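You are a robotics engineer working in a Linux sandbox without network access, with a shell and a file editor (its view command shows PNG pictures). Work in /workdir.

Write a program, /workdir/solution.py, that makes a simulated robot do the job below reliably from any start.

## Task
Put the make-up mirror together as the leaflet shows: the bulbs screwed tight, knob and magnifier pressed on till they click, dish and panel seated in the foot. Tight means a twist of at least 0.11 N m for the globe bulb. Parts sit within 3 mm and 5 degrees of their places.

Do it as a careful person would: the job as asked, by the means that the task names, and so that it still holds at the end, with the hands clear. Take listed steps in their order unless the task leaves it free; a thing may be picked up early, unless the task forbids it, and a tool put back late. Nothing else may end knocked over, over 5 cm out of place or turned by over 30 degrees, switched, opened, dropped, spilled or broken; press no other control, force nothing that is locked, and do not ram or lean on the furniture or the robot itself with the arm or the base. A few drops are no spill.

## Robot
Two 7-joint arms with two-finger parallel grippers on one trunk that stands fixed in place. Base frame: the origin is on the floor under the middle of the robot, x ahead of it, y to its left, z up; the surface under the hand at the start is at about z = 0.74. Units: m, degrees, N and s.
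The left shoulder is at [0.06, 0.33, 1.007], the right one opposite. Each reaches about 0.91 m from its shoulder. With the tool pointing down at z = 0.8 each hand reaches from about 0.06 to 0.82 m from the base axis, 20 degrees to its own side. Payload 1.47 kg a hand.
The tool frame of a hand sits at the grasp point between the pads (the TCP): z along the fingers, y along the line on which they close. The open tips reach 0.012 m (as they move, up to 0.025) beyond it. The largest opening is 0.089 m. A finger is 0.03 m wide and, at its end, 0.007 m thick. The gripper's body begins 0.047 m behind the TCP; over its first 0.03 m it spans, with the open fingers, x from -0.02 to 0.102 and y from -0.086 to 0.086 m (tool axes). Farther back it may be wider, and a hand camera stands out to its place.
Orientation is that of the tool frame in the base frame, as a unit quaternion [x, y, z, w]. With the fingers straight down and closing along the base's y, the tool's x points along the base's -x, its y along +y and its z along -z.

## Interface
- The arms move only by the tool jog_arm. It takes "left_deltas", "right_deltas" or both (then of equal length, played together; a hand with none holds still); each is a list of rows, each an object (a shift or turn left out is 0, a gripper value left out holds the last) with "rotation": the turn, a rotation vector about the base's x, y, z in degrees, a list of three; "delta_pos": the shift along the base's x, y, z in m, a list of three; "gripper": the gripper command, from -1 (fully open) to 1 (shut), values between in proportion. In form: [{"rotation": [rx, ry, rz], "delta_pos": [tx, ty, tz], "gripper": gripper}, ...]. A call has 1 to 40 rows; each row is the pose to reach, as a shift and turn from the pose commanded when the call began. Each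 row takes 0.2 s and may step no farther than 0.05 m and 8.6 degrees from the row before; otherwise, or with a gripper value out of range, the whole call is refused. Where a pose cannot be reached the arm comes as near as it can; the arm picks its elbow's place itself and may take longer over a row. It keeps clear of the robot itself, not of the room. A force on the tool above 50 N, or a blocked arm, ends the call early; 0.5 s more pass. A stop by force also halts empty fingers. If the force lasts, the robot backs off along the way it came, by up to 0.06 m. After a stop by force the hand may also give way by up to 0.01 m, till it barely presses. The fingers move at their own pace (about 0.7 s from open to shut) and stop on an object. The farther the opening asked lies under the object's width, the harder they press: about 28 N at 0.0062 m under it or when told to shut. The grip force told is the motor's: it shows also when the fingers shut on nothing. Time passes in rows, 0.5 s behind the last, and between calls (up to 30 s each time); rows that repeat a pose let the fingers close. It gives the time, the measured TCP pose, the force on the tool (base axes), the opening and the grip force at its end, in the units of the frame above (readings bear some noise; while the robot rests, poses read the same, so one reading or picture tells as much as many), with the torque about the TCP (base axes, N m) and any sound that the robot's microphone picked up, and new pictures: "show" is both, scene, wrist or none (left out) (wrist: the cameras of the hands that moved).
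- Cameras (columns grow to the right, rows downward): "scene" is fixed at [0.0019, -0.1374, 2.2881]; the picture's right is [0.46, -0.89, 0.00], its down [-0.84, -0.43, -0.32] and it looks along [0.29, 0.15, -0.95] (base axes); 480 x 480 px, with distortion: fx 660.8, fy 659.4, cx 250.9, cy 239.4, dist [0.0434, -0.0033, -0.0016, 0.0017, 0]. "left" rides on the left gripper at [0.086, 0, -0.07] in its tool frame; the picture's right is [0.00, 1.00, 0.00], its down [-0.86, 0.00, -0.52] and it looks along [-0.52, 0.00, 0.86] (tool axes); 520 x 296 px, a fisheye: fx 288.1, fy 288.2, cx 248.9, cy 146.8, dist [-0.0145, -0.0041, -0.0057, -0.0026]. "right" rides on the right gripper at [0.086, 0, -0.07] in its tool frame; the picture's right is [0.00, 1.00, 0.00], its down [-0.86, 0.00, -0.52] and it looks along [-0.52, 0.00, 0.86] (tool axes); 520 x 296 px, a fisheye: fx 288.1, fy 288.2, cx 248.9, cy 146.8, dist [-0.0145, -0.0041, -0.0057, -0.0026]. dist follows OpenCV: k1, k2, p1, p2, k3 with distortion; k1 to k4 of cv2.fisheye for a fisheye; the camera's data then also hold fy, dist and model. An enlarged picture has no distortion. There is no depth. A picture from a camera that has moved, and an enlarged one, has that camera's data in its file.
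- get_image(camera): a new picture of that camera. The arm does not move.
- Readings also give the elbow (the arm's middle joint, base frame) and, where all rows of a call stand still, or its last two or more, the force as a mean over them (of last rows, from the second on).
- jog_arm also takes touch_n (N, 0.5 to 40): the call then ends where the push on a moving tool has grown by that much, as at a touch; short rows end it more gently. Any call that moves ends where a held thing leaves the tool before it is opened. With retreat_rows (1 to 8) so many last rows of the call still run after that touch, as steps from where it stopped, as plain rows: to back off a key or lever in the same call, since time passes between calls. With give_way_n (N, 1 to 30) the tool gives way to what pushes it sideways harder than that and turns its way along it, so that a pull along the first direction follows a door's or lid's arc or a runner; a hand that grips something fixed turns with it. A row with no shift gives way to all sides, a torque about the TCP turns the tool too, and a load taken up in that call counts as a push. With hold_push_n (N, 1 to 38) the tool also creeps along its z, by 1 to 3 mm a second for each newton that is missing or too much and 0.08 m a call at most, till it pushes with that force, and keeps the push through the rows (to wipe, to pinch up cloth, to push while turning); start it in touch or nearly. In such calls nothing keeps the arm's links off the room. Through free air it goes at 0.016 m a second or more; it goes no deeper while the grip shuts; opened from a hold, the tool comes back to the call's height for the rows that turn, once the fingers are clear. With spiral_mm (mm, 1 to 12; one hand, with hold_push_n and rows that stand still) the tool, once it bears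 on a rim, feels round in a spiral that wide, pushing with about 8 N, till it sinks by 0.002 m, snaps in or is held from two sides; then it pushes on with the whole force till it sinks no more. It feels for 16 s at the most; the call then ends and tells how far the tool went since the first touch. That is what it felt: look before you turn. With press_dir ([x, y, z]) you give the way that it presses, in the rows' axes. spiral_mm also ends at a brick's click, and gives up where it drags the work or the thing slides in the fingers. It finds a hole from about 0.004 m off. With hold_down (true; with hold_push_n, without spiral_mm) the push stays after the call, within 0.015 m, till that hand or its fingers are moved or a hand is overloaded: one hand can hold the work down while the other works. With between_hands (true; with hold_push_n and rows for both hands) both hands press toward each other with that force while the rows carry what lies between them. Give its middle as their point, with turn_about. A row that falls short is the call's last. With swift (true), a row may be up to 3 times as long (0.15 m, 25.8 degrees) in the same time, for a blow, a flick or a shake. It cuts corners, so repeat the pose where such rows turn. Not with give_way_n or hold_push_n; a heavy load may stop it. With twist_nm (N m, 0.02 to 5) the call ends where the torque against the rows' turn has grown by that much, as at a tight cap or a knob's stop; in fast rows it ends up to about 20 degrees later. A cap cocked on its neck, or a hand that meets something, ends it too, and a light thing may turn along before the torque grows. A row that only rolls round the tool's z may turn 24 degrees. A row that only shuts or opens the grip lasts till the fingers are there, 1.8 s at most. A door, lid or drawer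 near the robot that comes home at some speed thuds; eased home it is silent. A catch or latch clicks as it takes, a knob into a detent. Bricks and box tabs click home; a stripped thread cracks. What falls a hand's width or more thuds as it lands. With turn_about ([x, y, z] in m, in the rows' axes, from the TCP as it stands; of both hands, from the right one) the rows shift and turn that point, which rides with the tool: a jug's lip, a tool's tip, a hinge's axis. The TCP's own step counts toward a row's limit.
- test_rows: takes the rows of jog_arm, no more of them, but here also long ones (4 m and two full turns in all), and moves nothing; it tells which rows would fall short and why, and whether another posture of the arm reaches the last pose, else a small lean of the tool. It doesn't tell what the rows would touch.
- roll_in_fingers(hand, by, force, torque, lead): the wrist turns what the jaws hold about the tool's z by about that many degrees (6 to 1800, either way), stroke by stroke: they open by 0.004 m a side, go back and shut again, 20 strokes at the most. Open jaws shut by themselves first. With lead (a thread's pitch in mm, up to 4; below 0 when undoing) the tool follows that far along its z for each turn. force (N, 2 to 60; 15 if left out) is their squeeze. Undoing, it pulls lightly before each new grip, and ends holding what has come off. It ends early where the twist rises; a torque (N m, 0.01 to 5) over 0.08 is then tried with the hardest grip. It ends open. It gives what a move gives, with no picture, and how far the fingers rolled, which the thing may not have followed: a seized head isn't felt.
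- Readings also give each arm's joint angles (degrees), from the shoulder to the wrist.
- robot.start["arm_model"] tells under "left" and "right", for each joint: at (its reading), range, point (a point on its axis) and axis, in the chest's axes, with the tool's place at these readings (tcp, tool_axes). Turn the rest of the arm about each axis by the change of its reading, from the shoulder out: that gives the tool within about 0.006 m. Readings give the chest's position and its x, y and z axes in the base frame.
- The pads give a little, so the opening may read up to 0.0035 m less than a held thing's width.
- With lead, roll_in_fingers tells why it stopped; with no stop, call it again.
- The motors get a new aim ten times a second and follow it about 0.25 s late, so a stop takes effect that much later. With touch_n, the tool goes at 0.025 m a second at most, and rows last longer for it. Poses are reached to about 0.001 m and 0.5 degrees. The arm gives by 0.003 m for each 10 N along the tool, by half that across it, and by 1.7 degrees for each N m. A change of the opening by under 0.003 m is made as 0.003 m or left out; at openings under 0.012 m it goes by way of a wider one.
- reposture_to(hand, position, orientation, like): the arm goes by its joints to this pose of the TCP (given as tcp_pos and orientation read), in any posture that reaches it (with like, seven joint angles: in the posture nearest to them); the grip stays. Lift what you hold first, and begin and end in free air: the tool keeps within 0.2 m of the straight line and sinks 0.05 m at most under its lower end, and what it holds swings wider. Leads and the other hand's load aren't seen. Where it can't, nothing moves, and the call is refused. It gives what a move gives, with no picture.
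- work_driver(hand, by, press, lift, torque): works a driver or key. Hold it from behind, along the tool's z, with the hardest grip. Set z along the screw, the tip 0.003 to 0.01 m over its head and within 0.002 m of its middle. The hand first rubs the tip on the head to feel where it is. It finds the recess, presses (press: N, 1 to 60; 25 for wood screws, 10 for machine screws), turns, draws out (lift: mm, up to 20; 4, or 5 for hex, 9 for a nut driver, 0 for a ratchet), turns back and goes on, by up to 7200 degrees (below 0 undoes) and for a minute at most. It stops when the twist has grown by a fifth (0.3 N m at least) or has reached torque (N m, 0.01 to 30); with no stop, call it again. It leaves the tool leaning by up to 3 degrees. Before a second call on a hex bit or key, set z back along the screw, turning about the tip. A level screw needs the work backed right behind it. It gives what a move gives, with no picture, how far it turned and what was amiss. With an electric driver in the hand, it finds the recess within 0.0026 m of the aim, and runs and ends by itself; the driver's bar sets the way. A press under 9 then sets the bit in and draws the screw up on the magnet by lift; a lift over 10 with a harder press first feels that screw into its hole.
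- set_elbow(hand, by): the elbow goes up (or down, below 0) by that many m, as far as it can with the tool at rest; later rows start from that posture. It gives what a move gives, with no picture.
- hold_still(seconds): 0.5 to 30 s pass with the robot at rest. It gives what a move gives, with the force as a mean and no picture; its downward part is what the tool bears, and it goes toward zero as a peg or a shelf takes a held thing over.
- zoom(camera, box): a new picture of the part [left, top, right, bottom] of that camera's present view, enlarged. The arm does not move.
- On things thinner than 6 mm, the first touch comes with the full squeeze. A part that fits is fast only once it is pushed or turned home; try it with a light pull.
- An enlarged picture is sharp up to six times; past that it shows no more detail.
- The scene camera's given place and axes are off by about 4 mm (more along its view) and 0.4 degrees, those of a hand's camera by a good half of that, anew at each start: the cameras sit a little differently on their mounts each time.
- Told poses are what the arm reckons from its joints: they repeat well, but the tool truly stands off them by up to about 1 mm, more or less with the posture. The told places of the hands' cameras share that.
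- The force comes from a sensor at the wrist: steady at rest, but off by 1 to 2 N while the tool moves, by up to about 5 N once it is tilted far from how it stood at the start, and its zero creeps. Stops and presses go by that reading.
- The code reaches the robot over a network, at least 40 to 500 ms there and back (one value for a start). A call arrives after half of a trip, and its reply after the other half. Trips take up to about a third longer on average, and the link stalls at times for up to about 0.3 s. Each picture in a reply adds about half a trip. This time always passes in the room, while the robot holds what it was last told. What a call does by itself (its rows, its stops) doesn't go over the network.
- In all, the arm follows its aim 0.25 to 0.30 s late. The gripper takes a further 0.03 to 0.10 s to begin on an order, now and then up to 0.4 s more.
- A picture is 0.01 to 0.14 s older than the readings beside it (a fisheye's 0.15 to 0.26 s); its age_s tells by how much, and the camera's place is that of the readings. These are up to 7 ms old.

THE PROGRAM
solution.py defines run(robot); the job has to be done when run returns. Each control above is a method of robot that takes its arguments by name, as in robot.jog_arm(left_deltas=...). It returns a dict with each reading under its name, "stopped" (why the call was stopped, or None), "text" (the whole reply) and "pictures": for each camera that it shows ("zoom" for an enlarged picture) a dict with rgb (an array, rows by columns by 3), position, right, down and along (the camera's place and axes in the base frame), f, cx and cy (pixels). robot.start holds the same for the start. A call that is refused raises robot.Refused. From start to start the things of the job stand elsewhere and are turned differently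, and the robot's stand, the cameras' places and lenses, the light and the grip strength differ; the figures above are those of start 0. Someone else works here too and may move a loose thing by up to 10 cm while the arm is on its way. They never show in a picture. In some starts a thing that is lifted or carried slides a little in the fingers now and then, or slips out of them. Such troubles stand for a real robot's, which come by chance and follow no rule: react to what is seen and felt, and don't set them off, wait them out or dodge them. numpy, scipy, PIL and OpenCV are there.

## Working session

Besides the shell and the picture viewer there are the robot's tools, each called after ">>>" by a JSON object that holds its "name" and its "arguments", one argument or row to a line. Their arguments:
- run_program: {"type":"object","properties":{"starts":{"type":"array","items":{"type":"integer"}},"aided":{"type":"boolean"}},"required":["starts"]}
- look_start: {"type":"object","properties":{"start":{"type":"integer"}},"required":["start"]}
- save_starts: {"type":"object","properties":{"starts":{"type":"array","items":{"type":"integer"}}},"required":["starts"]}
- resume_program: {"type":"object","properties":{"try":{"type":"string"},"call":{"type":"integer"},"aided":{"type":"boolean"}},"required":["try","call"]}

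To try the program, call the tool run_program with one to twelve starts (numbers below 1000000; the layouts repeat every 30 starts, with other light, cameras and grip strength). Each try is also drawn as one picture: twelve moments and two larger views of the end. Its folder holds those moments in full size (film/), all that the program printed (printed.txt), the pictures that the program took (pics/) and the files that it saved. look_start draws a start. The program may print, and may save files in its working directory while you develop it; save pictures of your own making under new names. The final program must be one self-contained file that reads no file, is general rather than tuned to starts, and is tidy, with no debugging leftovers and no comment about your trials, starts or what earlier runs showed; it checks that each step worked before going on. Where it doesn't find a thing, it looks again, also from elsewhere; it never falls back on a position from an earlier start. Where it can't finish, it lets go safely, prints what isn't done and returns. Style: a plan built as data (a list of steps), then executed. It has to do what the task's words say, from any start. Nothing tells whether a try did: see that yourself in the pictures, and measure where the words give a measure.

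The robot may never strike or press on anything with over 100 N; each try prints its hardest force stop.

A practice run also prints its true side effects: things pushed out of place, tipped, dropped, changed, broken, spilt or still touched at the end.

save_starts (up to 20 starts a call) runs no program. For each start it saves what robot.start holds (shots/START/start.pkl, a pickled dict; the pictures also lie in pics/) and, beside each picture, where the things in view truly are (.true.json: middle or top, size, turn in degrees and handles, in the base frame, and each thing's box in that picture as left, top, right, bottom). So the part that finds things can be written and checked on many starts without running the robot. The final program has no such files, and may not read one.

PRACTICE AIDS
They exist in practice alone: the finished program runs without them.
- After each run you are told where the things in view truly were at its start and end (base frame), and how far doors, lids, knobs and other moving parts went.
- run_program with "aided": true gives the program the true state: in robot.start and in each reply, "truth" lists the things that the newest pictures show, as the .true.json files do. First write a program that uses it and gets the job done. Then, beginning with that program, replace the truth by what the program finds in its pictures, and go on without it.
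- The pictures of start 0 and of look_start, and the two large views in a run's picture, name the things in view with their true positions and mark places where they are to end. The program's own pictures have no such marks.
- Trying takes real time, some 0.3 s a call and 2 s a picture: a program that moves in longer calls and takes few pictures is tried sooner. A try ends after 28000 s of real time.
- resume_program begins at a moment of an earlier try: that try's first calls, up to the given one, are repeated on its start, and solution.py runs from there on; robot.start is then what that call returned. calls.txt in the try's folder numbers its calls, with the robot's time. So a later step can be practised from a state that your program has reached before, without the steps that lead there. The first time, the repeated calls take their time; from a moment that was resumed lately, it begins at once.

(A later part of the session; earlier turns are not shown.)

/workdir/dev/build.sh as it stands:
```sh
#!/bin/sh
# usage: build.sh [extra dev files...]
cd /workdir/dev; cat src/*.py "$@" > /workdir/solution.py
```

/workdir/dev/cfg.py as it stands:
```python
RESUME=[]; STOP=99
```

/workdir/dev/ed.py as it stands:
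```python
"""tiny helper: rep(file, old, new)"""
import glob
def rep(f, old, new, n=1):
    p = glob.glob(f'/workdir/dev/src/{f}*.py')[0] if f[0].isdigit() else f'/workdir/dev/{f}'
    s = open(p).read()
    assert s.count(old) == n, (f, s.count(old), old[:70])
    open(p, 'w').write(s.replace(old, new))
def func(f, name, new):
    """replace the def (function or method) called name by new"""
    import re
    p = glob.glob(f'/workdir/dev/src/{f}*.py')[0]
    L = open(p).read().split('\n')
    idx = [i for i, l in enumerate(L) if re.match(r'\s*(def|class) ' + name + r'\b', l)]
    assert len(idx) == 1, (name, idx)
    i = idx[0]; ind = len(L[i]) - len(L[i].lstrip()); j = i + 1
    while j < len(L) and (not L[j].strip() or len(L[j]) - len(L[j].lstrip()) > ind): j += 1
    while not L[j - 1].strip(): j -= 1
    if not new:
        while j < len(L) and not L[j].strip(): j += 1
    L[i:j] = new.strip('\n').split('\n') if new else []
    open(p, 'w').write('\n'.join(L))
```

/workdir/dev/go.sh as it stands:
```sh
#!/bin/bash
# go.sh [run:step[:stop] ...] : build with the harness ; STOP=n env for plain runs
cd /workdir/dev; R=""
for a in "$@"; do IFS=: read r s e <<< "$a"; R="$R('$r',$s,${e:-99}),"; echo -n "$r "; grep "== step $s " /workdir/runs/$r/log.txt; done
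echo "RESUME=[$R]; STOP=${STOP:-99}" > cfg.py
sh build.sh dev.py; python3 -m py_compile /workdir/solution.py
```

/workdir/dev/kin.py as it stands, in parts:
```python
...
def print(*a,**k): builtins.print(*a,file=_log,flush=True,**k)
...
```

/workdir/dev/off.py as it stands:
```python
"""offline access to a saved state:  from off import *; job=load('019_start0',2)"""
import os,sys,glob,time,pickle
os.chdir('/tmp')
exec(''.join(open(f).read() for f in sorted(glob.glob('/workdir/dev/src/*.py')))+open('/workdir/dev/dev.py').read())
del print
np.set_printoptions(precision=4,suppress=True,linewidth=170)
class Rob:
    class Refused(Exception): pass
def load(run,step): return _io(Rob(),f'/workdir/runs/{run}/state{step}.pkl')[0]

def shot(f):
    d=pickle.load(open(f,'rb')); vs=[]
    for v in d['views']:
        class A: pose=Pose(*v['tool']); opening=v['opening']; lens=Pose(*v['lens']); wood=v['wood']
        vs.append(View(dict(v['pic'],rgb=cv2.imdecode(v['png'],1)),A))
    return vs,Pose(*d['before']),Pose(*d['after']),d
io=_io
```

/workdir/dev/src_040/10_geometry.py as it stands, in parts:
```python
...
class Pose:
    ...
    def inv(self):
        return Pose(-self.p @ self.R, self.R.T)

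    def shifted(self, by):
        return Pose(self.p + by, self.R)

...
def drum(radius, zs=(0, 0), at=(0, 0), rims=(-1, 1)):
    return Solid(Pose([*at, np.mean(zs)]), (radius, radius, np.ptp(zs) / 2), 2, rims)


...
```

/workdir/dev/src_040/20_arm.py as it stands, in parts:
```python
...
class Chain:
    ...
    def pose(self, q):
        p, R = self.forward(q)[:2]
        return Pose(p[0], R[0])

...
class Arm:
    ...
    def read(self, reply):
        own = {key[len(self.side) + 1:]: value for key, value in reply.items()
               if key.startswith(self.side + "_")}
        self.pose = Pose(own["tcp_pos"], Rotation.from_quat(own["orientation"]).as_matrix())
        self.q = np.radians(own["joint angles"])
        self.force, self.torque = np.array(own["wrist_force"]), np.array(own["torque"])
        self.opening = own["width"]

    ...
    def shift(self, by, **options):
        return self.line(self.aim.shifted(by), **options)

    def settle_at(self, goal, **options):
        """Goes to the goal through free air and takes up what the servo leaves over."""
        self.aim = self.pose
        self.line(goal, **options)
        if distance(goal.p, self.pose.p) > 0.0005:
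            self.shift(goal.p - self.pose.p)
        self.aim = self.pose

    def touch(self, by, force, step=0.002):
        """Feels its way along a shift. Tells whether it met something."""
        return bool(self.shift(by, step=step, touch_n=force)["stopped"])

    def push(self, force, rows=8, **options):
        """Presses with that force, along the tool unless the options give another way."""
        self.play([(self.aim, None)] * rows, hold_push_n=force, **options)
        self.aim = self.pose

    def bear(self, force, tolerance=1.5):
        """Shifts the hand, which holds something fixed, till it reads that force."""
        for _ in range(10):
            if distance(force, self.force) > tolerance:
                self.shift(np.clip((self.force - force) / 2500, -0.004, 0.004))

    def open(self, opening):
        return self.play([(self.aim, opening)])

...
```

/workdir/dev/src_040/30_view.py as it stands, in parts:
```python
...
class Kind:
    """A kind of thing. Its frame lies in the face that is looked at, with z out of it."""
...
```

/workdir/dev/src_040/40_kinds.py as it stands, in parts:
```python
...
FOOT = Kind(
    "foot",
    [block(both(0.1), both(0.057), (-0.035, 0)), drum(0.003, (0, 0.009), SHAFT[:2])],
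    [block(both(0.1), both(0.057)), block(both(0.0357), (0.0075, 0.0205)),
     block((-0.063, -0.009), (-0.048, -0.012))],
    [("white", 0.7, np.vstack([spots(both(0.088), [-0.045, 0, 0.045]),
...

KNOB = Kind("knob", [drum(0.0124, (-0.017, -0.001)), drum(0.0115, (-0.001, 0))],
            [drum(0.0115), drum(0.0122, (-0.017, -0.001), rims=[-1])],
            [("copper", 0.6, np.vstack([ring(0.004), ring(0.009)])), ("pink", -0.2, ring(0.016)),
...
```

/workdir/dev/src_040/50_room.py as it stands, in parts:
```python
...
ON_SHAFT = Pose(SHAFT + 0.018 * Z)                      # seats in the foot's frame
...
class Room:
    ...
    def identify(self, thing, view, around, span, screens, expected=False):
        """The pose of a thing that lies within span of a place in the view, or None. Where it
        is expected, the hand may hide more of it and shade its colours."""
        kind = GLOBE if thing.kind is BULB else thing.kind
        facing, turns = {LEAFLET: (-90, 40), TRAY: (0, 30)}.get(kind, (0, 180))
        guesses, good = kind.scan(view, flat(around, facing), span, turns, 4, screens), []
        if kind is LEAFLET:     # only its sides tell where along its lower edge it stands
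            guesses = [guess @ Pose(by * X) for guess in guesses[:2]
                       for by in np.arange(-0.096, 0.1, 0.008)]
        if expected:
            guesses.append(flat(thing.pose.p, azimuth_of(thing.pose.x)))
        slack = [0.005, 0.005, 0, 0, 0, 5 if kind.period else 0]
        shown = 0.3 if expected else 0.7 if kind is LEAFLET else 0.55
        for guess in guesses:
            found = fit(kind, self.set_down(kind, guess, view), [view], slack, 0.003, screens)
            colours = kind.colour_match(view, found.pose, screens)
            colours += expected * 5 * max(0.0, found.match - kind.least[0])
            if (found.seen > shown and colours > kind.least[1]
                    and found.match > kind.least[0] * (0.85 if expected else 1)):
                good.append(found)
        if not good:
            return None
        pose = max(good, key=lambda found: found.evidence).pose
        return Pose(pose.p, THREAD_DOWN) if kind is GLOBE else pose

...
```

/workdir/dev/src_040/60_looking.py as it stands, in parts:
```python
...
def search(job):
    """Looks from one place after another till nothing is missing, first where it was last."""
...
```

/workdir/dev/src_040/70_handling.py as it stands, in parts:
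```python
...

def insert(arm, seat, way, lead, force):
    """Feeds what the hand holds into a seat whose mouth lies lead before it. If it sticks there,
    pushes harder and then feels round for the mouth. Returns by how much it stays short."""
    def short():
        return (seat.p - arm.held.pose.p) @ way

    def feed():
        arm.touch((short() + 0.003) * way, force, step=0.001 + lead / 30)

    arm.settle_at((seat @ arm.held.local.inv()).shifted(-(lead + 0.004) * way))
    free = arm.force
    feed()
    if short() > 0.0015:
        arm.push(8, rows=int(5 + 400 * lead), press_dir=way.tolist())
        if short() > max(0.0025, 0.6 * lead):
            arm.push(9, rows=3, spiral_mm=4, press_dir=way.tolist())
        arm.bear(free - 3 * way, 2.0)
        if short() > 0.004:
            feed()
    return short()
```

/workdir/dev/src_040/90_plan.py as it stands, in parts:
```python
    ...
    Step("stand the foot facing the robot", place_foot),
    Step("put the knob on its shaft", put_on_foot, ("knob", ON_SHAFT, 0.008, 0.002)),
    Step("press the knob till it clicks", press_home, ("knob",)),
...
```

```bash
cd /workdir/runs; sed -n '/== step 2/,/== step 3/p' 040_start33/log.txt | head -50 | cut -c1-260; echo; grep -h "insert knob" 0[34]*/log.txt | cut -c1-100 | head -60
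```

```text
== step 2 put the knob on its shaft at call 66 116s real 215
  rate aim_camera 96 options cost 0.7 0.9s [-0.12 0.37 -0.92] [-0.71 0.62 0.34]
   .67 118s r rep [0.4096 -0.2092 0.8988] w0.0886 F [0.2 0.2 0.0] Tz0.01 [7 -10 0 141 27 57 -146] 
  look  #70 bulb [0.4623 -0.1816 0.7605] d [-0.7 0.2 -0.0] rot [0.95 -0.33 0.03] m [0.41 0.40 0.35 0.40 0.42 0.93] seen [1.00]
  look  #71 knob [0.4197 -0.1815 0.7610] d [-0.5 0.3 -0.0] rot [0.00 0.00 1.00] m [0.85 0.85] seen [1.00]
  rate take 1080 options cost 1.4 1.3s [0.00 0.00 -1.00] [-1.00 0.00 0.00]
   .72 123s r jog [0.4097 -0.2092 0.8992] w0.0385 F [0.0 -0.2 -0.2] Tz0.00 j7 -146 
   .73 125s r rep [0.4194 -0.1820 0.8385] w0.0385 F [-0.3 -0.1 -0.1] Tz-0.01 [13 -3 9 144 1 39 -158] 
   .74 129s r jog [0.4200 -0.1817 0.8047] w0.0385 F [-0.2 0.1 -0.3] Tz0.01 j7 -157 {'touch_n': 5}
  look  #76 knob [0.4196 -0.1814 0.7610] d [-0.1 0.1 -0.0] rot [0.00 0.00 1.00] m [0.80 0.80] seen [1.00]
   .77 132s r jog [0.4194 -0.1810 0.8033] w0.0385 F [0.2 0.3 0.1] Tz0.01 j7 -157 
   .78 133s r jog [0.4195 -0.1811 0.8034] w0.0385 F [-0.1 0.1 0.0] Tz0.01 j7 -157 
   .79 138s r jog [0.4199 -0.1812 0.7743] w0.0385 F [-0.2 0.1 -0.1] Tz0.01 j7 -156 {'touch_n': 5}
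   .80 139s r jog [0.4199 -0.1812 0.7742] w0.0248 F [0.0 0.0 -0.1] Tz0.01 j7 -156 
   .81 140s r jog [0.4196 -0.1816 0.7948] w0.0248 F [0.2 0.4 -0.5] Tz-0.01 j7 -157 
   .82 142s r jog [0.4202 -0.1813 0.8390] w0.0248 F [-0.1 0.1 -0.2] Tz0.00 j7 -158 
  measure  #84 knob [0.4201 -0.1812 0.8251] d [-0.3 0.3 0.3] rot [0.01 0.01 1.00] m [0.98 0.99 0.98 0.98 0.85 0.98] seen [0.74]
   .85 146s r rep [0.4876 0.0945 0.8417] w0.0248 F [0.0 0.0 -0.4] Tz-0.00 [44 32 1 94 -0 53 -165] 
  look  #87 foot [0.5184 0.1311 0.7750] d [1.7 -0.6 0.0] rot [-0.0 -0.0 0.1] m [0.72 0.96] seen [0.53]
  measure  #88 knob [0.4875 0.0945 0.8282] d [0.1 -0.3 0.0] rot [0.00 -0.00 1.00] m [0.99 0.99 0.99 0.99 0.24 0.99] seen [0.77]
   .89 151s r jog [0.4873 0.0960 0.8186] w0.0248 F [-0.1 0.2 -0.5] Tz-0.00 j7 -165 
   .90 152s r jog [0.4892 0.0950 0.8182] w0.0248 F [0.3 -0.3 -0.6] Tz0.00 j7 -165 
   .91 154s r jog [0.4896 0.0954 0.8141] w0.0248 F [-0.3 -0.2 0.7] Tz-0.00 j7 -165 {'touch_n': 4} STOP
   .92 156s r jog [0.4901 0.0961 0.8142] w0.0248 F [-1.7 -1.8 6.9] Tz0.01 j7 -165 {'hold_push_n': 8}
   .93 173s r jog [0.4913 0.0898 0.8111] w0.0248 F [4.6 1.0 7.6] Tz0.02 j7 -164 {'hold_push_n': 9, 'spiral_mm': 4} the right tool went since the first touch: [0.0013, -0.0063, -0.0029]
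   .94 174s r jog [0.4914 0.0898 0.8111] w0.0248 F [2.1 0.2 5.6] Tz0.01 j7 -164 
   .95 175s r jog [0.4914 0.0898 0.8111] w0.0248 F [3.0 0.9 3.9] Tz0.02 j7 -164 
   .96 176s r jog [0.4915 0.0899 0.8112] w0.0248 F [0.6 -0.8 3.9] Tz-0.00 j7 -164 
   .97 178s r jog [0.4904 0.0899 0.8113] w0.0248 F [0.3 -0.5 -0.4] Tz0.00 j7 -164 {'touch_n': 4} STOP
  insert knob lead 0.008 short 4.8 lateral [1.9 -5.2 0.0] calls 9
   .98 179s r jog [0.4897 0.0902 0.8112] w0.0338 F [0.3 -0.1 -0.6] Tz0.00 j7 -164 
   .99 180s r jog [0.4869 0.0953 0.8415] w0.0338 F [-0.1 0.1 -0.3] Tz-0.00 j7 -163 
  look  #101 foot [0.5179 0.1310 0.7750] d [-0.5 -0.1 -0.0] rot [0.0 0.0 -0.0] m [0.96 0.96] seen [0.69]
  confirm FAIL #102 knob [0.4879 0.0950 0.7950] d [0.0 0.0 0.0] rot [0.00 0.00 1.00] m [0.13 0.35] seen [1.00]
!! put the knob on its shaft: the knob does not sit in its place
   .104 186s r rep [0.4463 0.0815 1.0667] w0.0338 F [-0.8 -0.4 0.0] Tz0.01 [36 22 4 73 17 90 -122] 
  look  #107 knob [0.4918 0.0838 0.7920] d [0.7 0.3 0.0] rot [0.00 0.00 1.00] m [0.45 0.45] seen [0.65]
  stock 2s wall -0.513 knob [0.492 0.084 0.792] -0
  rate aim_camera 96 options cost 0.5 0.2s [-0.12 0.37 -0.92] [-0.71 0.62 0.34]
   .108 190s r rep [0.4820 0.0563 0.9298] w0.0338 F [-0.1 -0.5 -0.2] Tz-0.00 [33 17 3 105 27 54 -117] 
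  look  #111 knob [0.4915 0.0842 0.7920] d [-0.3 0.4 -0.0] rot [-0.00 0.00 1.00] m [0.52 0.52] seen [0.66]
  rate take 1080 options cost 1.4 0.6s [0.00 0.00 -1.00] [-0.50 0.87 0.00]
   .112 195s r rep [0.4915 0.0846 0.8695] w0.0338 F [-0.1 0.1 -0.1] Tz0.00 [45 30 -2 92 1 58 -77] 
   .113 196s r jog [0.4917 0.0845 0.8697] w0.0392 F [-0.2 0.2 -0.2] Tz0.01 j7 -77 
   .114 201s r jog [0.4916 0.0840 0.8349] w0.0392 F [0.1 0.2 -0.2] Tz0.02 j7 -77 {'touch_n': 5}
  look  #116 knob [0.4874 0.0919 0.7920] d [-4.1 7.7 -0.0] rot [0.00 -0.00 1.00] m [0.36 0.41 0.36] seen [0.71]
!! put the knob on its shaft: the knob lies otherwise than it did
   .118 205s r jog [0.4916 0.0838 0.8693] w0.0389 F [-0.2 0.0 -0.4] Tz0.01 j7 -76 
  rate aim_camera 96 options cost 0.3 0.1s [0.07 0.00 -1.00] [-1.00 0.00 -0.07]
   .119 207s r rep [0.4401 0.0917 0.9249] w0.0392 F [0.1 -0.1 -0.3] Tz0.01 [47 19 3 101 -4 58 -129] 

  insert knob lead 0.008 short 0.8 lateral [-0.1 0.8 0.0] calls 3
  insert knob lead 0.008 short 2.4 lateral [-0.4 0.6 0.0] calls 4
  insert knob lead 0.008 short 1.4 lateral [-2.3 -0.2 0.0] calls 5
  insert knob lead 0.008 short 0.7 lateral [-1.8 -0.9 0.0] calls 5
  insert knob lead 0.008 short 1.9 lateral [-0.7 -0.8 0.0] calls 6
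  insert knob lead 0.008 short 2.0 lateral [-1.7 -1.0 0.0] calls 5
  insert knob lead 0.008 short 2.1 lateral [-3.1 -1.2 0.0] calls 5
  insert knob lead 0.008 short 1.1 lateral [-0.9 -0.4 0.0] calls 5
  insert knob lead 0.008 short 1.1 lateral [-0.1 0.3 0.0] calls 5
  insert knob lead 0.008 short 2.5 lateral [-1.1 -0.6 0.0] calls 6
  insert knob lead 0.008 short 2.1 lateral [-1.1 -0.8 0.0] calls 4
  insert knob lead 0.008 short 2.4 lateral [-0.9 -0.4 0.0] calls 6
  insert knob lead 0.008 short 6.5 lateral [0.7 0.5 0.0] calls 7
  insert knob lead 0.008 short 1.9 lateral [-1.4 1.3 0.0] calls 5
  insert knob lead 0.008 short 1.1 lateral [-1.7 -0.4 0.0] calls 5
  insert knob lead 0.008 short 2.0 lateral [-1.3 -0.9 0.0] calls 5
  insert knob lead 0.008 short 1.9 lateral [-1.1 -1.0 0.0] calls 5
  insert knob lead 0.008 short 1.6 lateral [-0.5 0.3 0.0] calls 7
  insert knob lead 0.008 short 1.6 lateral [-0.9 -0.7 0.0] calls 5
  insert knob lead 0.008 short 1.1 lateral [-0.5 -0.6 0.0] calls 5
  insert knob lead 0.008 short 2.3 lateral [0.4 0.1 0.0] calls 7
  insert knob lead 0.008 short 1.4 lateral [-0.8 -0.6 0.0] calls 7
  insert knob lead 0.008 short 0.6 lateral [-0.3 0.1 0.0] calls 3
  insert knob lead 0.008 short 2.1 lateral [-2.0 0.5 0.0] calls 5
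  insert knob lead 0.008 short 1.8 lateral [-0.7 -0.6 0.0] calls 4
  insert knob lead 0.008 short 1.8 lateral [-0.9 -0.2 0.0] calls 5
  insert knob lead 0.008 short 0.6 lateral [-0.3 -0.4 0.0] calls 4
  insert knob lead 0.008 short 1.3 lateral [-0.5 0.3 0.0] calls 3
  insert knob lead 0.008 short 6.4 lateral [1.0 -0.0 0.0] calls 7
  insert knob lead 0.008 short 1.0 lateral [-0.2 0.2 0.0] calls 3
  insert knob lead 0.008 short 4.8 lateral [1.9 -5.2 0.0] calls 9
  insert knob lead 0.008 short 2.1 lateral [-1.3 -0.9 0.0] calls 5
  insert knob lead 0.008 short 0.8 lateral [-0.7 -0.7 0.0] calls 5
  insert knob lead 0.008 short -0.1 lateral [-0.9 -0.1 0.0] calls 9
  insert knob lead 0.008 short 1.2 lateral [-0.6 -0.3 0.0] calls 5
  insert knob lead 0.008 short -0.3 lateral [-0.0 0.5 0.0] calls 5
  insert knob lead 0.008 short 0.5 lateral [-0.3 0.1 0.0] calls 3
  insert knob lead 0.008 short 2.0 lateral [-1.6 -0.5 0.0] calls 5
  insert knob lead 0.008 short 1.5 lateral [-1.0 -0.5 0.0] calls 5
```

```bash
cd /workdir/runs; sed -n '/== step 2/,/== step 4/p' 040_start32/log.txt | cut -c1-260; cat /tmp/k4.py
```

```text
== step 2 put the knob on its shaft at call 51 96s real 168
  rate aim_camera 96 options cost 0.6 2.5s [-0.57 0.37 -0.73] [-0.44 0.62 0.65]
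   .52 98s r rep [0.3639 -0.1892 0.8850] w0.0889 F [-0.3 -0.2 0.0] Tz0.02 [-1 6 8 127 25 82 -135] 
  look  #55 bulb [0.3566 -0.1638 0.7605] d [-0.6 0.4 -0.0] rot [0.08 -1.00 0.04] m [0.61 0.61 0.59 0.41 0.39 0.63] seen [1.00]
  look  #56 knob [0.3028 -0.1626 0.7610] d [-0.3 -0.5 0.0] rot [-0.00 -0.00 1.00] m [0.67 0.67] seen [1.00]
  rate take 1080 options cost 2.4 5.5s [0.00 0.00 -1.00] [-0.97 0.26 0.00]
   .57 105s r jog [0.3639 -0.1891 0.8851] w0.0387 F [-0.2 -0.4 -0.2] Tz0.01 j7 -136 
   .58 106s r rep [0.3027 -0.1621 0.8384] w0.0387 F [0.2 -0.1 -0.1] Tz0.01 [10 -24 27 162 16 41 -143] 
   .59 111s r jog [0.3027 -0.1630 0.8041] w0.0387 F [0.0 0.2 0.2] Tz-0.00 j7 -141 {'touch_n': 5}
  look  #61 knob [0.3025 -0.1622 0.7610] d [-0.3 0.3 -0.0] rot [0.00 0.00 1.00] m [0.86 0.86] seen [1.00]
   .62 114s r jog [0.3026 -0.1630 0.8040] w0.0387 F [0.1 0.0 0.0] Tz0.00 j7 -141 
   .63 115s r jog [0.3033 -0.1612 0.8029] w0.0387 F [0.3 -0.1 0.4] Tz0.01 j7 -141 
   .64 119s r jog [0.3021 -0.1630 0.7740] w0.0387 F [-0.1 0.2 0.1] Tz-0.01 j7 -138 {'touch_n': 5}
   .65 120s r jog [0.3021 -0.1629 0.7742] w0.0249 F [0.1 0.3 0.4] Tz0.00 j7 -138 
   .66 121s r jog [0.3017 -0.1628 0.7946] w0.0249 F [0.1 -0.1 -0.1] Tz0.01 j7 -140 
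   .67 123s r jog [0.3027 -0.1619 0.8392] w0.0249 F [0.0 -0.2 -0.4] Tz0.01 j7 -141 
  measure  #69 knob [0.3031 -0.1622 0.8256] d [-0.1 -0.2 0.0] rot [-0.00 0.00 1.00] m [0.98 0.98 0.98 0.98 0.81 0.98] seen [0.76]
   .70 127s r rep [0.4797 0.0967 0.8410] w0.0249 F [-0.2 -0.3 -0.1] Tz0.01 [45 32 1 94 -0 54 -149] 
  look  #72 foot [0.5113 0.1312 0.7750] d [1.2 -0.9 -0.0] rot [-0.0 -0.0 -0.1] m [0.77 0.96] seen [0.50]
  measure  #73 knob [0.4796 0.0963 0.8277] d [0.0 -0.1 0.1] rot [0.01 -0.00 1.00] m [0.90 0.90 0.83 0.85 0.68 0.90] seen [0.75]
   .74 131s r jog [0.4806 0.0956 0.8180] w0.0249 F [-0.1 -0.6 -0.1] Tz0.00 j7 -148 
   .75 133s r jog [0.4812 0.0957 0.8143] w0.0249 F [-0.1 -0.1 0.9] Tz0.01 j7 -148 {'touch_n': 4} STOP
   .76 136s r jog [0.4818 0.0965 0.8141] w0.0249 F [-1.7 -2.0 8.1] Tz-0.00 j7 -148 {'hold_push_n': 8}
   .77 153s r jog [0.4822 0.0960 0.8128] w0.0249 F [0.1 -2.6 8.5] Tz0.01 j7 -147 {'hold_push_n': 9, 'spiral_mm': 4} the right tool went since the first touch: [0.0006, -0.0005, -0.0015]
   .78 154s r jog [0.4821 0.0959 0.8128] w0.0249 F [1.2 -0.1 4.9] Tz0.02 j7 -147 
   .79 155s r jog [0.4822 0.0959 0.8128] w0.0249 F [0.0 -0.8 4.2] Tz0.00 j7 -147 
   .80 156s r jog [0.4814 0.0958 0.8128] w0.0249 F [0.1 -0.5 0.0] Tz0.01 j7 -147 {'touch_n': 4} STOP
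  insert knob lead 0.008 short 6.4 lateral [1.0 -0.0 0.0] calls 7
!! put the knob on its shaft: the knob does not go into its place
   .82 159s r jog [0.4791 0.0959 0.8408] w0.0249 F [0.2 -0.7 0.1] Tz0.01 j7 -147 
  measure  #84 knob [0.4792 0.0955 0.8287] d [0.4 0.0 -1.3] rot [0.03 0.02 1.00] m [0.91 0.91 0.82 0.82 0.31 0.91] seen [0.75]
   .85 164s r rep [0.4817 0.0955 0.8401] w0.0249 F [0.4 -0.2 -0.1] Tz0.01 [45 33 0 92 -1 56 -28] 
  look  #87 foot [0.5107 0.1309 0.7750] d [-0.7 -0.4 -0.0] rot [0.0 0.0 -0.2] m [0.97 0.97] seen [0.79]
  measure  #88 knob [0.4813 0.0951 0.8278] d [-0.3 0.3 0.1] rot [0.00 0.00 1.00] m [0.90 0.90 0.90 0.81 0.69 0.90] seen [0.76]
   .89 168s r jog [0.4806 0.0957 0.8188] w0.0249 F [0.2 -0.4 0.7] Tz0.02 j7 -28 
   .90 169s r jog [0.4803 0.0956 0.8157] w0.0249 F [0.1 -0.1 -0.1] Tz0.01 j7 -28 
   .91 172s r jog [0.4802 0.0960 0.8062] w0.0249 F [-0.1 0.0 0.3] Tz0.01 j7 -28 {'touch_n': 4} STOP
  insert knob lead 0.008 short 1.0 lateral [-0.2 0.2 0.0] calls 3
   .92 173s r jog [0.4801 0.0959 0.8061] w0.0337 F [0.1 -0.3 0.0] Tz0.02 j7 -28 
   .93 174s r jog [0.4812 0.0957 0.8398] w0.0337 F [0.1 -0.4 0.2] Tz0.02 j7 -28 
  look  #95 foot [0.5109 0.1305 0.7750] d [0.2 -0.3 0.0] rot [-0.0 -0.0 0.1] m [0.97 0.97] seen [0.84]
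  confirm  #96 knob [0.4805 0.0949 0.7950] d [0.0 0.0 0.0] rot [-0.00 0.00 1.00] m [0.79 0.90] seen [1.00]
== step 3 press the knob till it clicks at call 96 175s real 292
   .97 178s r jog [0.4814 0.0959 0.8400] w0.0000 F [0.2 -0.1 0.2] Tz0.02 j7 -28 
   .98 182s r rep [0.4801 0.0946 0.8488] w0.0000 F [-0.1 -0.4 0.4] Tz0.02 [47 31 -2 94 1 55 135] 
   .99 183s r jog [0.4814 0.0960 0.8253] w0.0000 F [0.1 -0.2 0.3] Tz0.02 j7 135 
   .100 184s r jog [0.4797 0.0944 0.8226] w0.0000 F [0.5 -0.4 0.5] Tz0.03 j7 135 
   .101 187s r jog [0.4804 0.0945 0.8187] w0.0000 F [0.2 0.0 0.5] Tz0.01 j7 136 {'touch_n': 3} STOP
   .102 189s r jog [0.4807 0.0948 0.8184] w0.0000 F [-5.5 -6.5 17.6] Tz-0.00 j7 136 {'hold_push_n': 18}
   .103 192s r jog [0.4811 0.0948 0.8183] w0.0000 F [-8.8 -9.6 26.1] Tz-0.00 j7 136 {'hold_push_n': 25}
   .104 194s r jog [0.4810 0.0947 0.8175] w0.0000 F [-10.5 -11.4 30.9] Tz-0.02 j7 136 {'hold_push_n': 31} heard: snap
   .105 195s r jog [0.4790 0.0946 0.8298] w0.0000 F [0.2 -0.1 0.3] Tz0.02 j7 136 
== step 4 seat the dish at call 105 195s real 315
import sys; sys.path.insert(0,'/workdir/dev')
from off import *
import re
np.set_printoptions(precision=2,suppress=True,linewidth=200,floatmode='fixed',sign=' ')
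D=[];H=[]
for log in sorted(glob.glob('/workdir/runs/0[34]*/log.txt')):
    L=open(log).read().split('\n'); d=os.path.dirname(log); foot=kn=None; first=True
    for l in L:
        m=re.match(r'  look  #(\d+) foot',l)
        if m: foot=int(m[1])
        m=re.match(r'  measure  #(\d+) knob',l)
        if m and first:
            first=False
            try: vk,B,K,_=shot(f'{d}/p{int(m[1]):04d}_measure_knob.pkl'); H.append((vk[0],B))
            except Exception: pass
        m=re.match(r'  confirm  #(\d+) (knob)',l)
        if m and foot and int(m[1])==foot+1:
            try: vs,_,F0,_=shot(f'{d}/p{foot:04d}_look_foot.pkl'); vk,_,K,_=shot(f'{d}/p{foot+1:04d}_confirm_{m[2]}.pkl')
            except Exception as e: continue
            F1=fit(FOOT,F0,vs,[0.003,0.003,0.002,0,0,1],0.001,[s.moved(K,0.002) for s in KNOB.body]).pose
            D.append((vk[0],F1))
for rt,rb,h in ((0.0115,0.0122,0.017),(0.0116,0.0123,0.017),(0.0116,0.0124,0.017),(0.01162,0.01235,0.0172),(0.0117,0.0124,0.017),(0.0116,0.0125,0.017)):
    K=Kind('knob',[drum(rb+0.0001,(-h,-0.001)),drum(rt,(-0.001,0))],[drum(rt),drum(rb,(-h,-0.001),rims=[-1])],[],period=0)
    R=[]
    for v,F in D:
        k=fit(K,Pose(F(SHAFT+0.019*Z)),[v],[0.003,0.003,0.003,4,4,0],0.001); C=turn(Z,azimuth_of(v.camera.p-F(SHAFT)))
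        R.append([*(1000*C.T@(k.pose.p-F(SHAFT))),*(C.T@k.pose.z)[:2]*57.3,k.match])
    Q=[]
    for v,B in H:
        k=fit(K,B,[v],[0.003,0.003,0.003,4,4,0],0.001); Q.append([*(1000*v.tool.R.T@(k.pose.p-B.p)),*(v.tool.R.T@k.pose.z)[:2]*57.3,k.match,*(1000*v.tool.R.T@(k.pose(-h*Z)-B(-0.017*Z)))])
    print(rt,rb,h,'seat',np.median(R,0),np.std(R,0)[:3],'hand',np.median(Q,0),np.std(Q,0)[:5])
```

```bash
cd /workdir/runs; cat > /tmp/k5.py <<'EOF'
import re,glob,sys
import numpy as np
name=sys.argv[1]; pat=sys.argv[2] if len(sys.argv)>2 else '0[34]*'
for log in sorted(glob.glob(f'/workdir/runs/{pat}/log.txt')):
    L=open(log).read().split('\n')
    for i,l in enumerate(L):
        m=re.match(rf'  insert {name} .*short (\S+) lateral \[(.*)\] calls (\d+)',l)
        if not m: continue
        rows=[x for x in L[i-int(m[3]):i] if x.startswith('   .')]
        P=[np.array(re.search(r'jog \[(.*?)\]',x)[1].split(),float) for x in rows]
        fin=P[-1]; lat=np.array(m[2].split(),float); s=float(m[1])
        out=[]
        for x,p in zip(rows,P):
            tag='S' if 'spiral' in x else 'P' if 'hold_push' in x else 'T' if 'touch' in x else None
            if tag:
                d=1000*(p-fin)+lat; out.append(f'{tag}({d[0]:.1f},{d[1]:.1f};{d[2]+s:.1f})')
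        print(log.split('/')[3],*out,f'end({lat[0]:.1f},{lat[1]:.1f};{s})')
EOF
python3 /tmp/k5.py knob
```

```text
030_start0 T(-0.1,0.8;0.8) end(-0.1,0.8;0.8)
030_start1 T(-0.1,1.1;8.0) P(-0.1,1.1;7.9) S(-0.4,0.6;2.4) end(-0.4,0.6;2.4)
030_start11 T(0.8,1.0;7.7) P(1.2,1.4;7.7) S(-2.3,-0.2;1.4) end(-2.3,-0.2;1.4)
030_start14 T(1.1,2.3;8.1) P(1.7,2.6;7.7) S(-1.8,-0.9;0.7) end(-1.8,-0.9;0.7)
030_start16 T(-0.7,-0.3;6.9) P(-0.6,-0.1;1.6) end(-0.7,-0.8;1.9)
030_start18 T(0.1,0.8;8.4) P(0.5,1.2;8.4) S(-1.7,-1.0;2.0) end(-1.7,-1.0;2.0)
030_start2 T(1.1,0.8;8.8) P(1.6,1.3;8.8) S(-3.1,-1.2;2.1) end(-3.1,-1.2;2.1)
030_start4 T(-0.3,-0.3;6.6) P(0.0,-0.1;6.6) S(-0.9,-0.4;1.1) end(-0.9,-0.4;1.1)
030_start5 T(0.3,0.4;6.2) P(0.4,0.7;1.1) end(-0.1,0.3;1.1)
030_start6 T(-0.7,0.1;8.3) P(-0.6,0.2;8.3) S(-1.3,-1.0;2.6) end(-1.1,-0.6;2.5)
030_start7 T(-0.2,-0.1;7.4) P(-0.2,-0.0;7.5) S(-1.1,-0.8;2.1) end(-1.1,-0.8;2.1)
030_start9 T(-0.4,-0.2;7.9) P(-0.4,-0.2;7.9) S(-1.1,-0.6;2.4) end(-0.9,-0.4;2.4)
031_start10 T(0.9,0.1;8.4) P(1.5,0.7;8.2) S(2.4,0.8;6.5) T(0.7,0.5;6.5) end(0.7,0.5;6.5)
031_start10 T(1.2,0.6;8.5) P(1.9,1.4;8.3) S(-1.4,1.3;1.9) end(-1.4,1.3;1.9)
031_start12 T(0.5,0.5;7.9) P(1.3,1.2;8.2) S(-1.7,-0.4;1.1) end(-1.7,-0.4;1.1)
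031_start13 T(-0.2,0.1;7.9) P(-0.1,0.2;8.0) S(-1.3,-0.9;2.0) end(-1.3,-0.9;2.0)
031_start14 T(-0.1,0.3;7.7) P(-0.0,0.4;7.8) S(-1.1,-1.0;1.9) end(-1.1,-1.0;1.9)
031_start15 T(-0.3,0.7;6.9) P(-0.4,1.0;1.4) end(-0.5,0.3;1.6)
031_start17 T(0.0,0.1;7.5) P(0.1,0.2;7.5) S(-0.9,-0.7;1.6) end(-0.9,-0.7;1.6)
031_start19 T(0.7,-0.2;6.8) P(0.7,-0.1;6.7) S(-0.5,-0.6;1.1) end(-0.5,-0.6;1.1)
031_start3 T(0.3,0.2;2.5) P(0.5,0.4;2.3) end(0.4,0.1;2.3)
031_start5 T(-0.5,-0.4;6.4) P(-0.2,-0.1;1.2) end(-0.8,-0.6;1.4)
031_start8 T(-0.3,0.1;0.6) end(-0.3,0.1;0.6)
035_start23 T(0.7,-0.1;8.3) P(0.7,-0.0;8.3) S(-2.0,0.5;2.1) end(-2.0,0.5;2.1)
035_start25 T(0.2,0.0;7.8) P(0.2,0.0;7.7) S(-0.7,-0.6;1.8) end(-0.7,-0.6;1.8)
035_start28 T(-0.5,-0.4;7.3) P(-0.5,-0.2;1.8) end(-0.9,-0.2;1.8)
040_start30 T(0.0,0.2;6.1) P(0.0,0.3;6.1) S(-0.3,-0.4;0.6) end(-0.3,-0.4;0.6)
040_start31 T(-0.5,0.3;1.3) end(-0.5,0.3;1.3)
040_start32 T(0.8,-0.1;7.9) P(1.4,0.7;7.7) S(1.8,0.2;6.4) T(1.0,0.0;6.4) end(1.0,-0.0;6.4)
040_start32 T(-0.2,0.2;1.0) end(-0.2,0.2;1.0)
040_start33 T(1.1,0.3;7.6) P(1.6,1.0;7.7) S(2.8,-5.3;4.6) T(1.9,-5.2;4.8) end(1.9,-5.2;4.8)
040_start34 T(-0.2,-0.1;8.0) P(0.0,0.1;8.2) S(-1.2,-0.9;2.2) end(-1.3,-0.9;2.1)
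040_start35 T(0.2,-0.3;6.6) P(0.2,-0.3;6.6) S(-0.7,-0.7;0.8) end(-0.7,-0.7;0.8)
040_start36 T(1.0,0.1;7.9) P(1.3,0.4;7.9) S(1.8,0.1;6.1) end(-0.9,-0.1;-0.1)
040_start37 T(0.7,0.3;7.6) P(0.8,0.4;7.6) S(-0.6,-0.3;1.2) end(-0.6,-0.3;1.2)
040_start38 T(0.3,1.0;5.2) P(0.5,1.0;5.3) S(0.0,0.5;-0.3) end(-0.0,0.5;-0.3)
040_start39 T(-0.3,0.1;0.5) end(-0.3,0.1;0.5)
040_start40 T(0.0,0.2;8.2) P(0.0,0.2;8.2) S(-1.6,-0.5;2.0) end(-1.6,-0.5;2.0)
040_start41 T(0.0,0.0;7.8) P(0.1,0.1;7.9) S(-1.0,-0.5;1.5) end(-1.0,-0.5;1.5)
```

```bash
cd /workdir/runs; python3 /tmp/k5.py magnifier; echo; python3 /tmp/k5.py dish | grep "S("; echo; python3 /tmp/k5.py bulb | grep -c .;  python3 /tmp/k5.py bulb | grep "S(" ; echo;  python3 /tmp/k5.py panel | grep "P("
```

```text
030_start0 T(-4.8,0.1;2.9) P(0.1,0.5;3.1) end(0.0,0.2;3.3)
030_start1 T(-4.7,-1.9;2.6) P(0.1,-0.0;2.5) end(0.1,-0.3;2.7)
030_start11 T(-0.4,-0.1;3.0) P(0.1,0.3;2.6) end(-0.1,0.3;2.8)
030_start16 T(-5.3,0.1;3.0) P(-4.9,0.4;3.0) S(0.0,-0.5;3.8) end(0.0,-0.5;2.7)
030_start18 T(-0.5,-0.2;3.0) P(0.1,0.4;2.5) end(-0.0,0.4;2.7)
030_start2 T(-0.3,-0.1;3.7) P(0.3,0.3;3.5) end(-0.0,-0.4;3.3)
030_start4 T(-5.5,-1.3;2.1) P(0.5,0.9;2.0) end(0.1,-0.4;1.9)
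030_start6 T(-5.8,-0.0;2.9) P(-5.7,0.2;2.7) S(-0.1,-0.3;4.1) end(-0.0,-0.1;2.7)
030_start7 T(-5.3,-0.1;2.6) P(-4.9,0.4;2.6) S(0.0,-0.4;3.8) end(0.0,-0.4;2.8)
030_start9 T(-0.4,-0.0;3.5) P(0.1,0.5;3.0) end(0.0,0.1;3.3)
031_start10 T(-4.3,-0.1;3.5) P(0.2,0.5;3.7) end(0.0,0.5;3.4)
031_start12 T(-0.2,-0.4;3.3) P(0.3,0.0;3.0) end(0.1,-0.2;2.8)
031_start13 T(-0.5,0.3;3.5) P(0.2,0.7;3.4) end(0.0,0.2;3.2)
031_start14 T(-6.2,0.3;1.7) P(-5.8,2.3;1.1) S(0.0,-1.2;2.8) end(-0.0,-1.2;2.9)
031_start15 T(-4.0,-1.5;2.6) P(0.0,0.2;2.4) end(0.0,-0.1;2.6)
031_start17 T(-7.1,1.6;0.9) P(-6.6,2.6;0.2) S(0.0,-0.1;2.5) end(-0.0,-0.1;1.4)
031_start19 T(-5.2,0.2;1.8) P(-4.9,0.5;1.8) S(0.0,-0.6;2.4) end(-0.0,-0.6;2.0)
031_start3 T(-4.4,0.3;2.5) P(0.1,0.9;2.3) end(-0.0,0.8;2.8)
031_start5 T(-1.2,0.3;3.6) P(0.2,1.4;2.9) end(0.0,1.3;3.0)
031_start8 T(-5.8,0.6;1.9) P(-5.3,1.1;1.9) S(-0.7,-0.4;4.3) end(0.0,0.2;2.2)
040_start30 T(-6.5,0.5;2.1) P(-5.9,1.4;1.2) S(-0.1,-0.7;3.7) end(-0.0,-0.4;2.3)
040_start31 T(-0.4,0.1;3.0) P(-0.1,0.4;2.6) end(-0.1,0.3;2.9)
040_start32 T(-7.4,0.2;0.6) P(-6.8,0.7;0.9) S(-0.1,-0.6;1.8) end(-0.0,-0.4;0.6)
040_start34 T(-6.7,1.0;1.7) P(-6.2,3.0;1.0) S(-0.1,-1.3;1.7) end(0.0,-0.9;1.6)
040_start35 T(-5.5,0.4;2.1) P(0.2,0.5;2.2) end(-0.0,0.5;1.9)
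040_start36 T(-0.5,-0.2;3.6) P(0.2,0.5;3.4) end(-0.0,-0.7;3.1)
040_start37 T(-0.2,0.7;3.0) P(0.4,0.9;2.6) end(-0.0,0.8;2.4)
040_start38 T(-7.1,-0.5;0.5) P(-6.4,0.3;0.5) S(0.4,-2.1;2.1) end(0.4,-2.1;0.8)
040_start39 T(-0.2,-0.1;3.5) P(0.2,0.0;3.3) end(0.0,-0.1;3.3)
040_start40 T(-4.5,0.2;3.0) P(0.2,0.4;3.0) end(0.0,0.0;2.9)
040_start41 T(-0.3,0.1;3.7) P(0.2,0.4;3.6) end(0.0,-0.1;3.4)

030_start11 T(0.2,2.4;7.6) P(0.9,3.1;7.2) S(-1.1,0.7;0.2) end(-1.1,0.7;0.2)
030_start14 T(-0.1,1.5;7.0) P(1.0,1.0;6.6) S(-0.4,-0.0;-0.2) end(-0.2,0.1;-0.2)
030_start4 T(0.0,0.6;7.9) P(0.6,1.2;7.9) S(-2.1,-2.6;1.2) end(-2.1,-2.6;1.2)
031_start12 T(-0.2,0.3;7.8) P(0.7,0.8;6.8) S(-0.1,0.7;0.2) end(-0.2,1.0;0.2)
031_start15 T(0.2,0.7;6.2) P(0.2,0.6;6.1) S(-0.6,0.9;-0.3) end(-0.4,0.9;-0.4)
031_start3 T(0.6,-0.1;9.3) P(1.0,0.7;9.0) S(-2.0,-0.5;1.2) end(-2.0,-0.5;1.2)
035_start28 T(0.4,-0.0;7.8) P(0.3,-0.1;7.6) S(-1.0,-1.3;0.0) end(-1.0,-1.3;0.0)
040_start37 T(-1.0,0.6;7.7) P(-1.2,0.8;7.5) S(-1.4,0.3;0.9) end(-1.4,0.3;0.9)
040_start40 T(0.3,1.0;7.8) P(0.8,0.7;7.5) S(-1.0,0.3;0.6) end(-0.6,0.3;0.5)

278
040_start32 T(-0.2,-0.1;5.2) P(0.1,-0.2;5.0) S(1.2,-1.5;-3.1) end(1.2,-1.5;-3.1)

030_start0 T(-0.3,-0.0;25.9) P(-0.4,-1.2;0.5) end(0.0,-1.3;0.5)
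030_start5 T(-1.1,0.6;28.9) P(-0.8,1.4;28.9) S(-0.4,-1.3;0.6) end(-0.4,-1.3;0.6)
031_start10 T(0.0,0.3;6.5) P(-0.4,-0.6;6.2) T(0.6,-0.2;6.7) end(0.6,-0.2;6.7)
031_start8 T(0.8,-1.0;30.3) P(1.1,-0.7;30.1) S(0.7,-1.4;2.1) end(0.7,-1.4;2.1)
```

```bash
cd /workdir/dev; python3 - <<'EOF'
from ed import *
rep('40','''KNOB = Kind("knob", [drum(0.0124, (-0.017, -0.001)), drum(0.0115, (-0.001, 0))],
            [drum(0.0115), drum(0.0122, (-0.017, -0.001), rims=[-1])],''','''KNOB = Kind("knob", [drum(0.0125, (-0.017, -0.001)), drum(0.0116, (-0.001, 0))],
            [drum(0.0116), drum(0.0124, (-0.017, -0.001), rims=[-1])],''')
rep('50','''        slack = [0.005, 0.005, 0, 0, 0, 5 if kind.period else 0]
''','''        slack = [0.005, 0.005, 0.002 * (expected and kind is FOOT), 0, 0, 5 * bool(kind.period)]
''')
func('70','insert','''def insert(arm, seat, way, lead, force):
    """Feeds what the hand holds into a seat whose mouth lies lead before it. If it sticks there,
    aims anew, pushes harder and then feels round for the mouth. Returns how far it stays short."""
    def short():
        return (seat.p - arm.held.pose.p) @ way

    def aside():
        return seat.p - arm.held.pose.p - short() * way

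    def feed():
        arm.touch((short() + 0.003) * way, force, step=0.001 + lead / 30)
        return short() < max(0.0025, 0.6 * lead)

    arm.settle_at((seat @ arm.held.local.inv()).shifted(-(lead + 0.004) * way))
    free = arm.force
    if not feed() and np.linalg.norm(aside()) > 0.0004:
        arm.shift(aside() - 0.003 * way)
        feed()
    if short() > 0.0015:
        arm.push(8, rows=int(5 + 400 * lead), press_dir=way.tolist())
        if short() > max(0.0025, 0.6 * lead):
            arm.push(9, rows=3, spiral_mm=3, press_dir=way.tolist())
        arm.bear(free - 3 * way, 2.0)
        if short() > 0.004:
            feed()
    return short() if np.linalg.norm(aside()) < 0.004 else np.inf
''')
rep('90','("knob", ON_SHAFT, 0.008, 0.002)','("knob", ON_SHAFT, 0.0075, 0.001)')
EOF
grep -n "foot.pose\|foot.put" src/80_steps.py | head -50; STOP=4 ./go.sh
```

```text
74:    start, goal = job.room.foot.pose, job.work_place
91:    foot.put(place)
101:    options = [(cost, way_in(foot.pose @ grip) + [pose @ grip for pose in path])
123:        set_foot_down(arm, foot.pose)
131:    if not is_near(foot.pose, job.work_place, 0.008, 5):
145:        grips = [foot.pose @ seat @ spun(by) @ thing.local.inv()
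216:        lifting, seating = way_up(room.panel.pose, hold), [hook(room.foot.pose @ IN_SLOT, hold)]
262:    foot = job.room.foot.pose
276:    grip = foot.pose @ IN_SLOT @ panel.local.inv()
278:    views = [watch(job, foot.pose(0.05 * Z), azimuths) for azimuths in ((10, 20, 30), (55, 45, 65))]
282:    arm.settle_at((foot.pose @ IN_SLOT @ panel.local.inv()).shifted(0.034 * Z), step=0.01, swing=3)
283:    view = job.align(job.right, foot, job.right.view(foot.pose(ROUND_FOOT)))
285:    if insert(arm, foot.pose @ IN_SLOT, -Z, 0.027, 6) > 0.003:
290:    panel.put(foot.pose @ IN_SLOT)
291:    foot.put(foot.pose, panel)
```

```bash
cd /workdir/dev; python3 - <<'EOF'
from ed import *
func('70','insert','''def insert(arm, seat, way, lead, force):
    """Feeds what the hand holds into a seat whose mouth lies lead before it. If it sticks there,
    aims anew, pushes harder and then feels round for the mouth. Returns how far it stays short."""
    def short():
        return (seat.p - arm.held.pose.p) @ way

    def aside():
        return seat.p - arm.held.pose.p - short() * way

    def feed():
        arm.touch((short() + 0.003) * way, force, step=0.001 + lead / 30)

    arm.settle_at((seat @ arm.held.local.inv()).shifted(-(lead + 0.004) * way))
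    free, at_mouth = arm.force, max(0.0025, 0.6 * lead)
    feed()
    if short() > at_mouth and np.linalg.norm(aside()) > 0.0004:
        arm.shift(aside() - 0.003 * way)
        feed()
    if short() > 0.0015:
        arm.push(8, rows=int(5 + 400 * lead), press_dir=way.tolist())
        if short() > at_mouth:
            arm.push(9, rows=3, spiral_mm=3, press_dir=way.tolist())
        arm.bear(free - 3 * way, 2.0)
        if short() > 0.004:
            feed()
    return short() if np.linalg.norm(aside()) < 0.004 else np.inf
''')
EOF
STOP=4 ./go.sh
```

```text
(no output)
```

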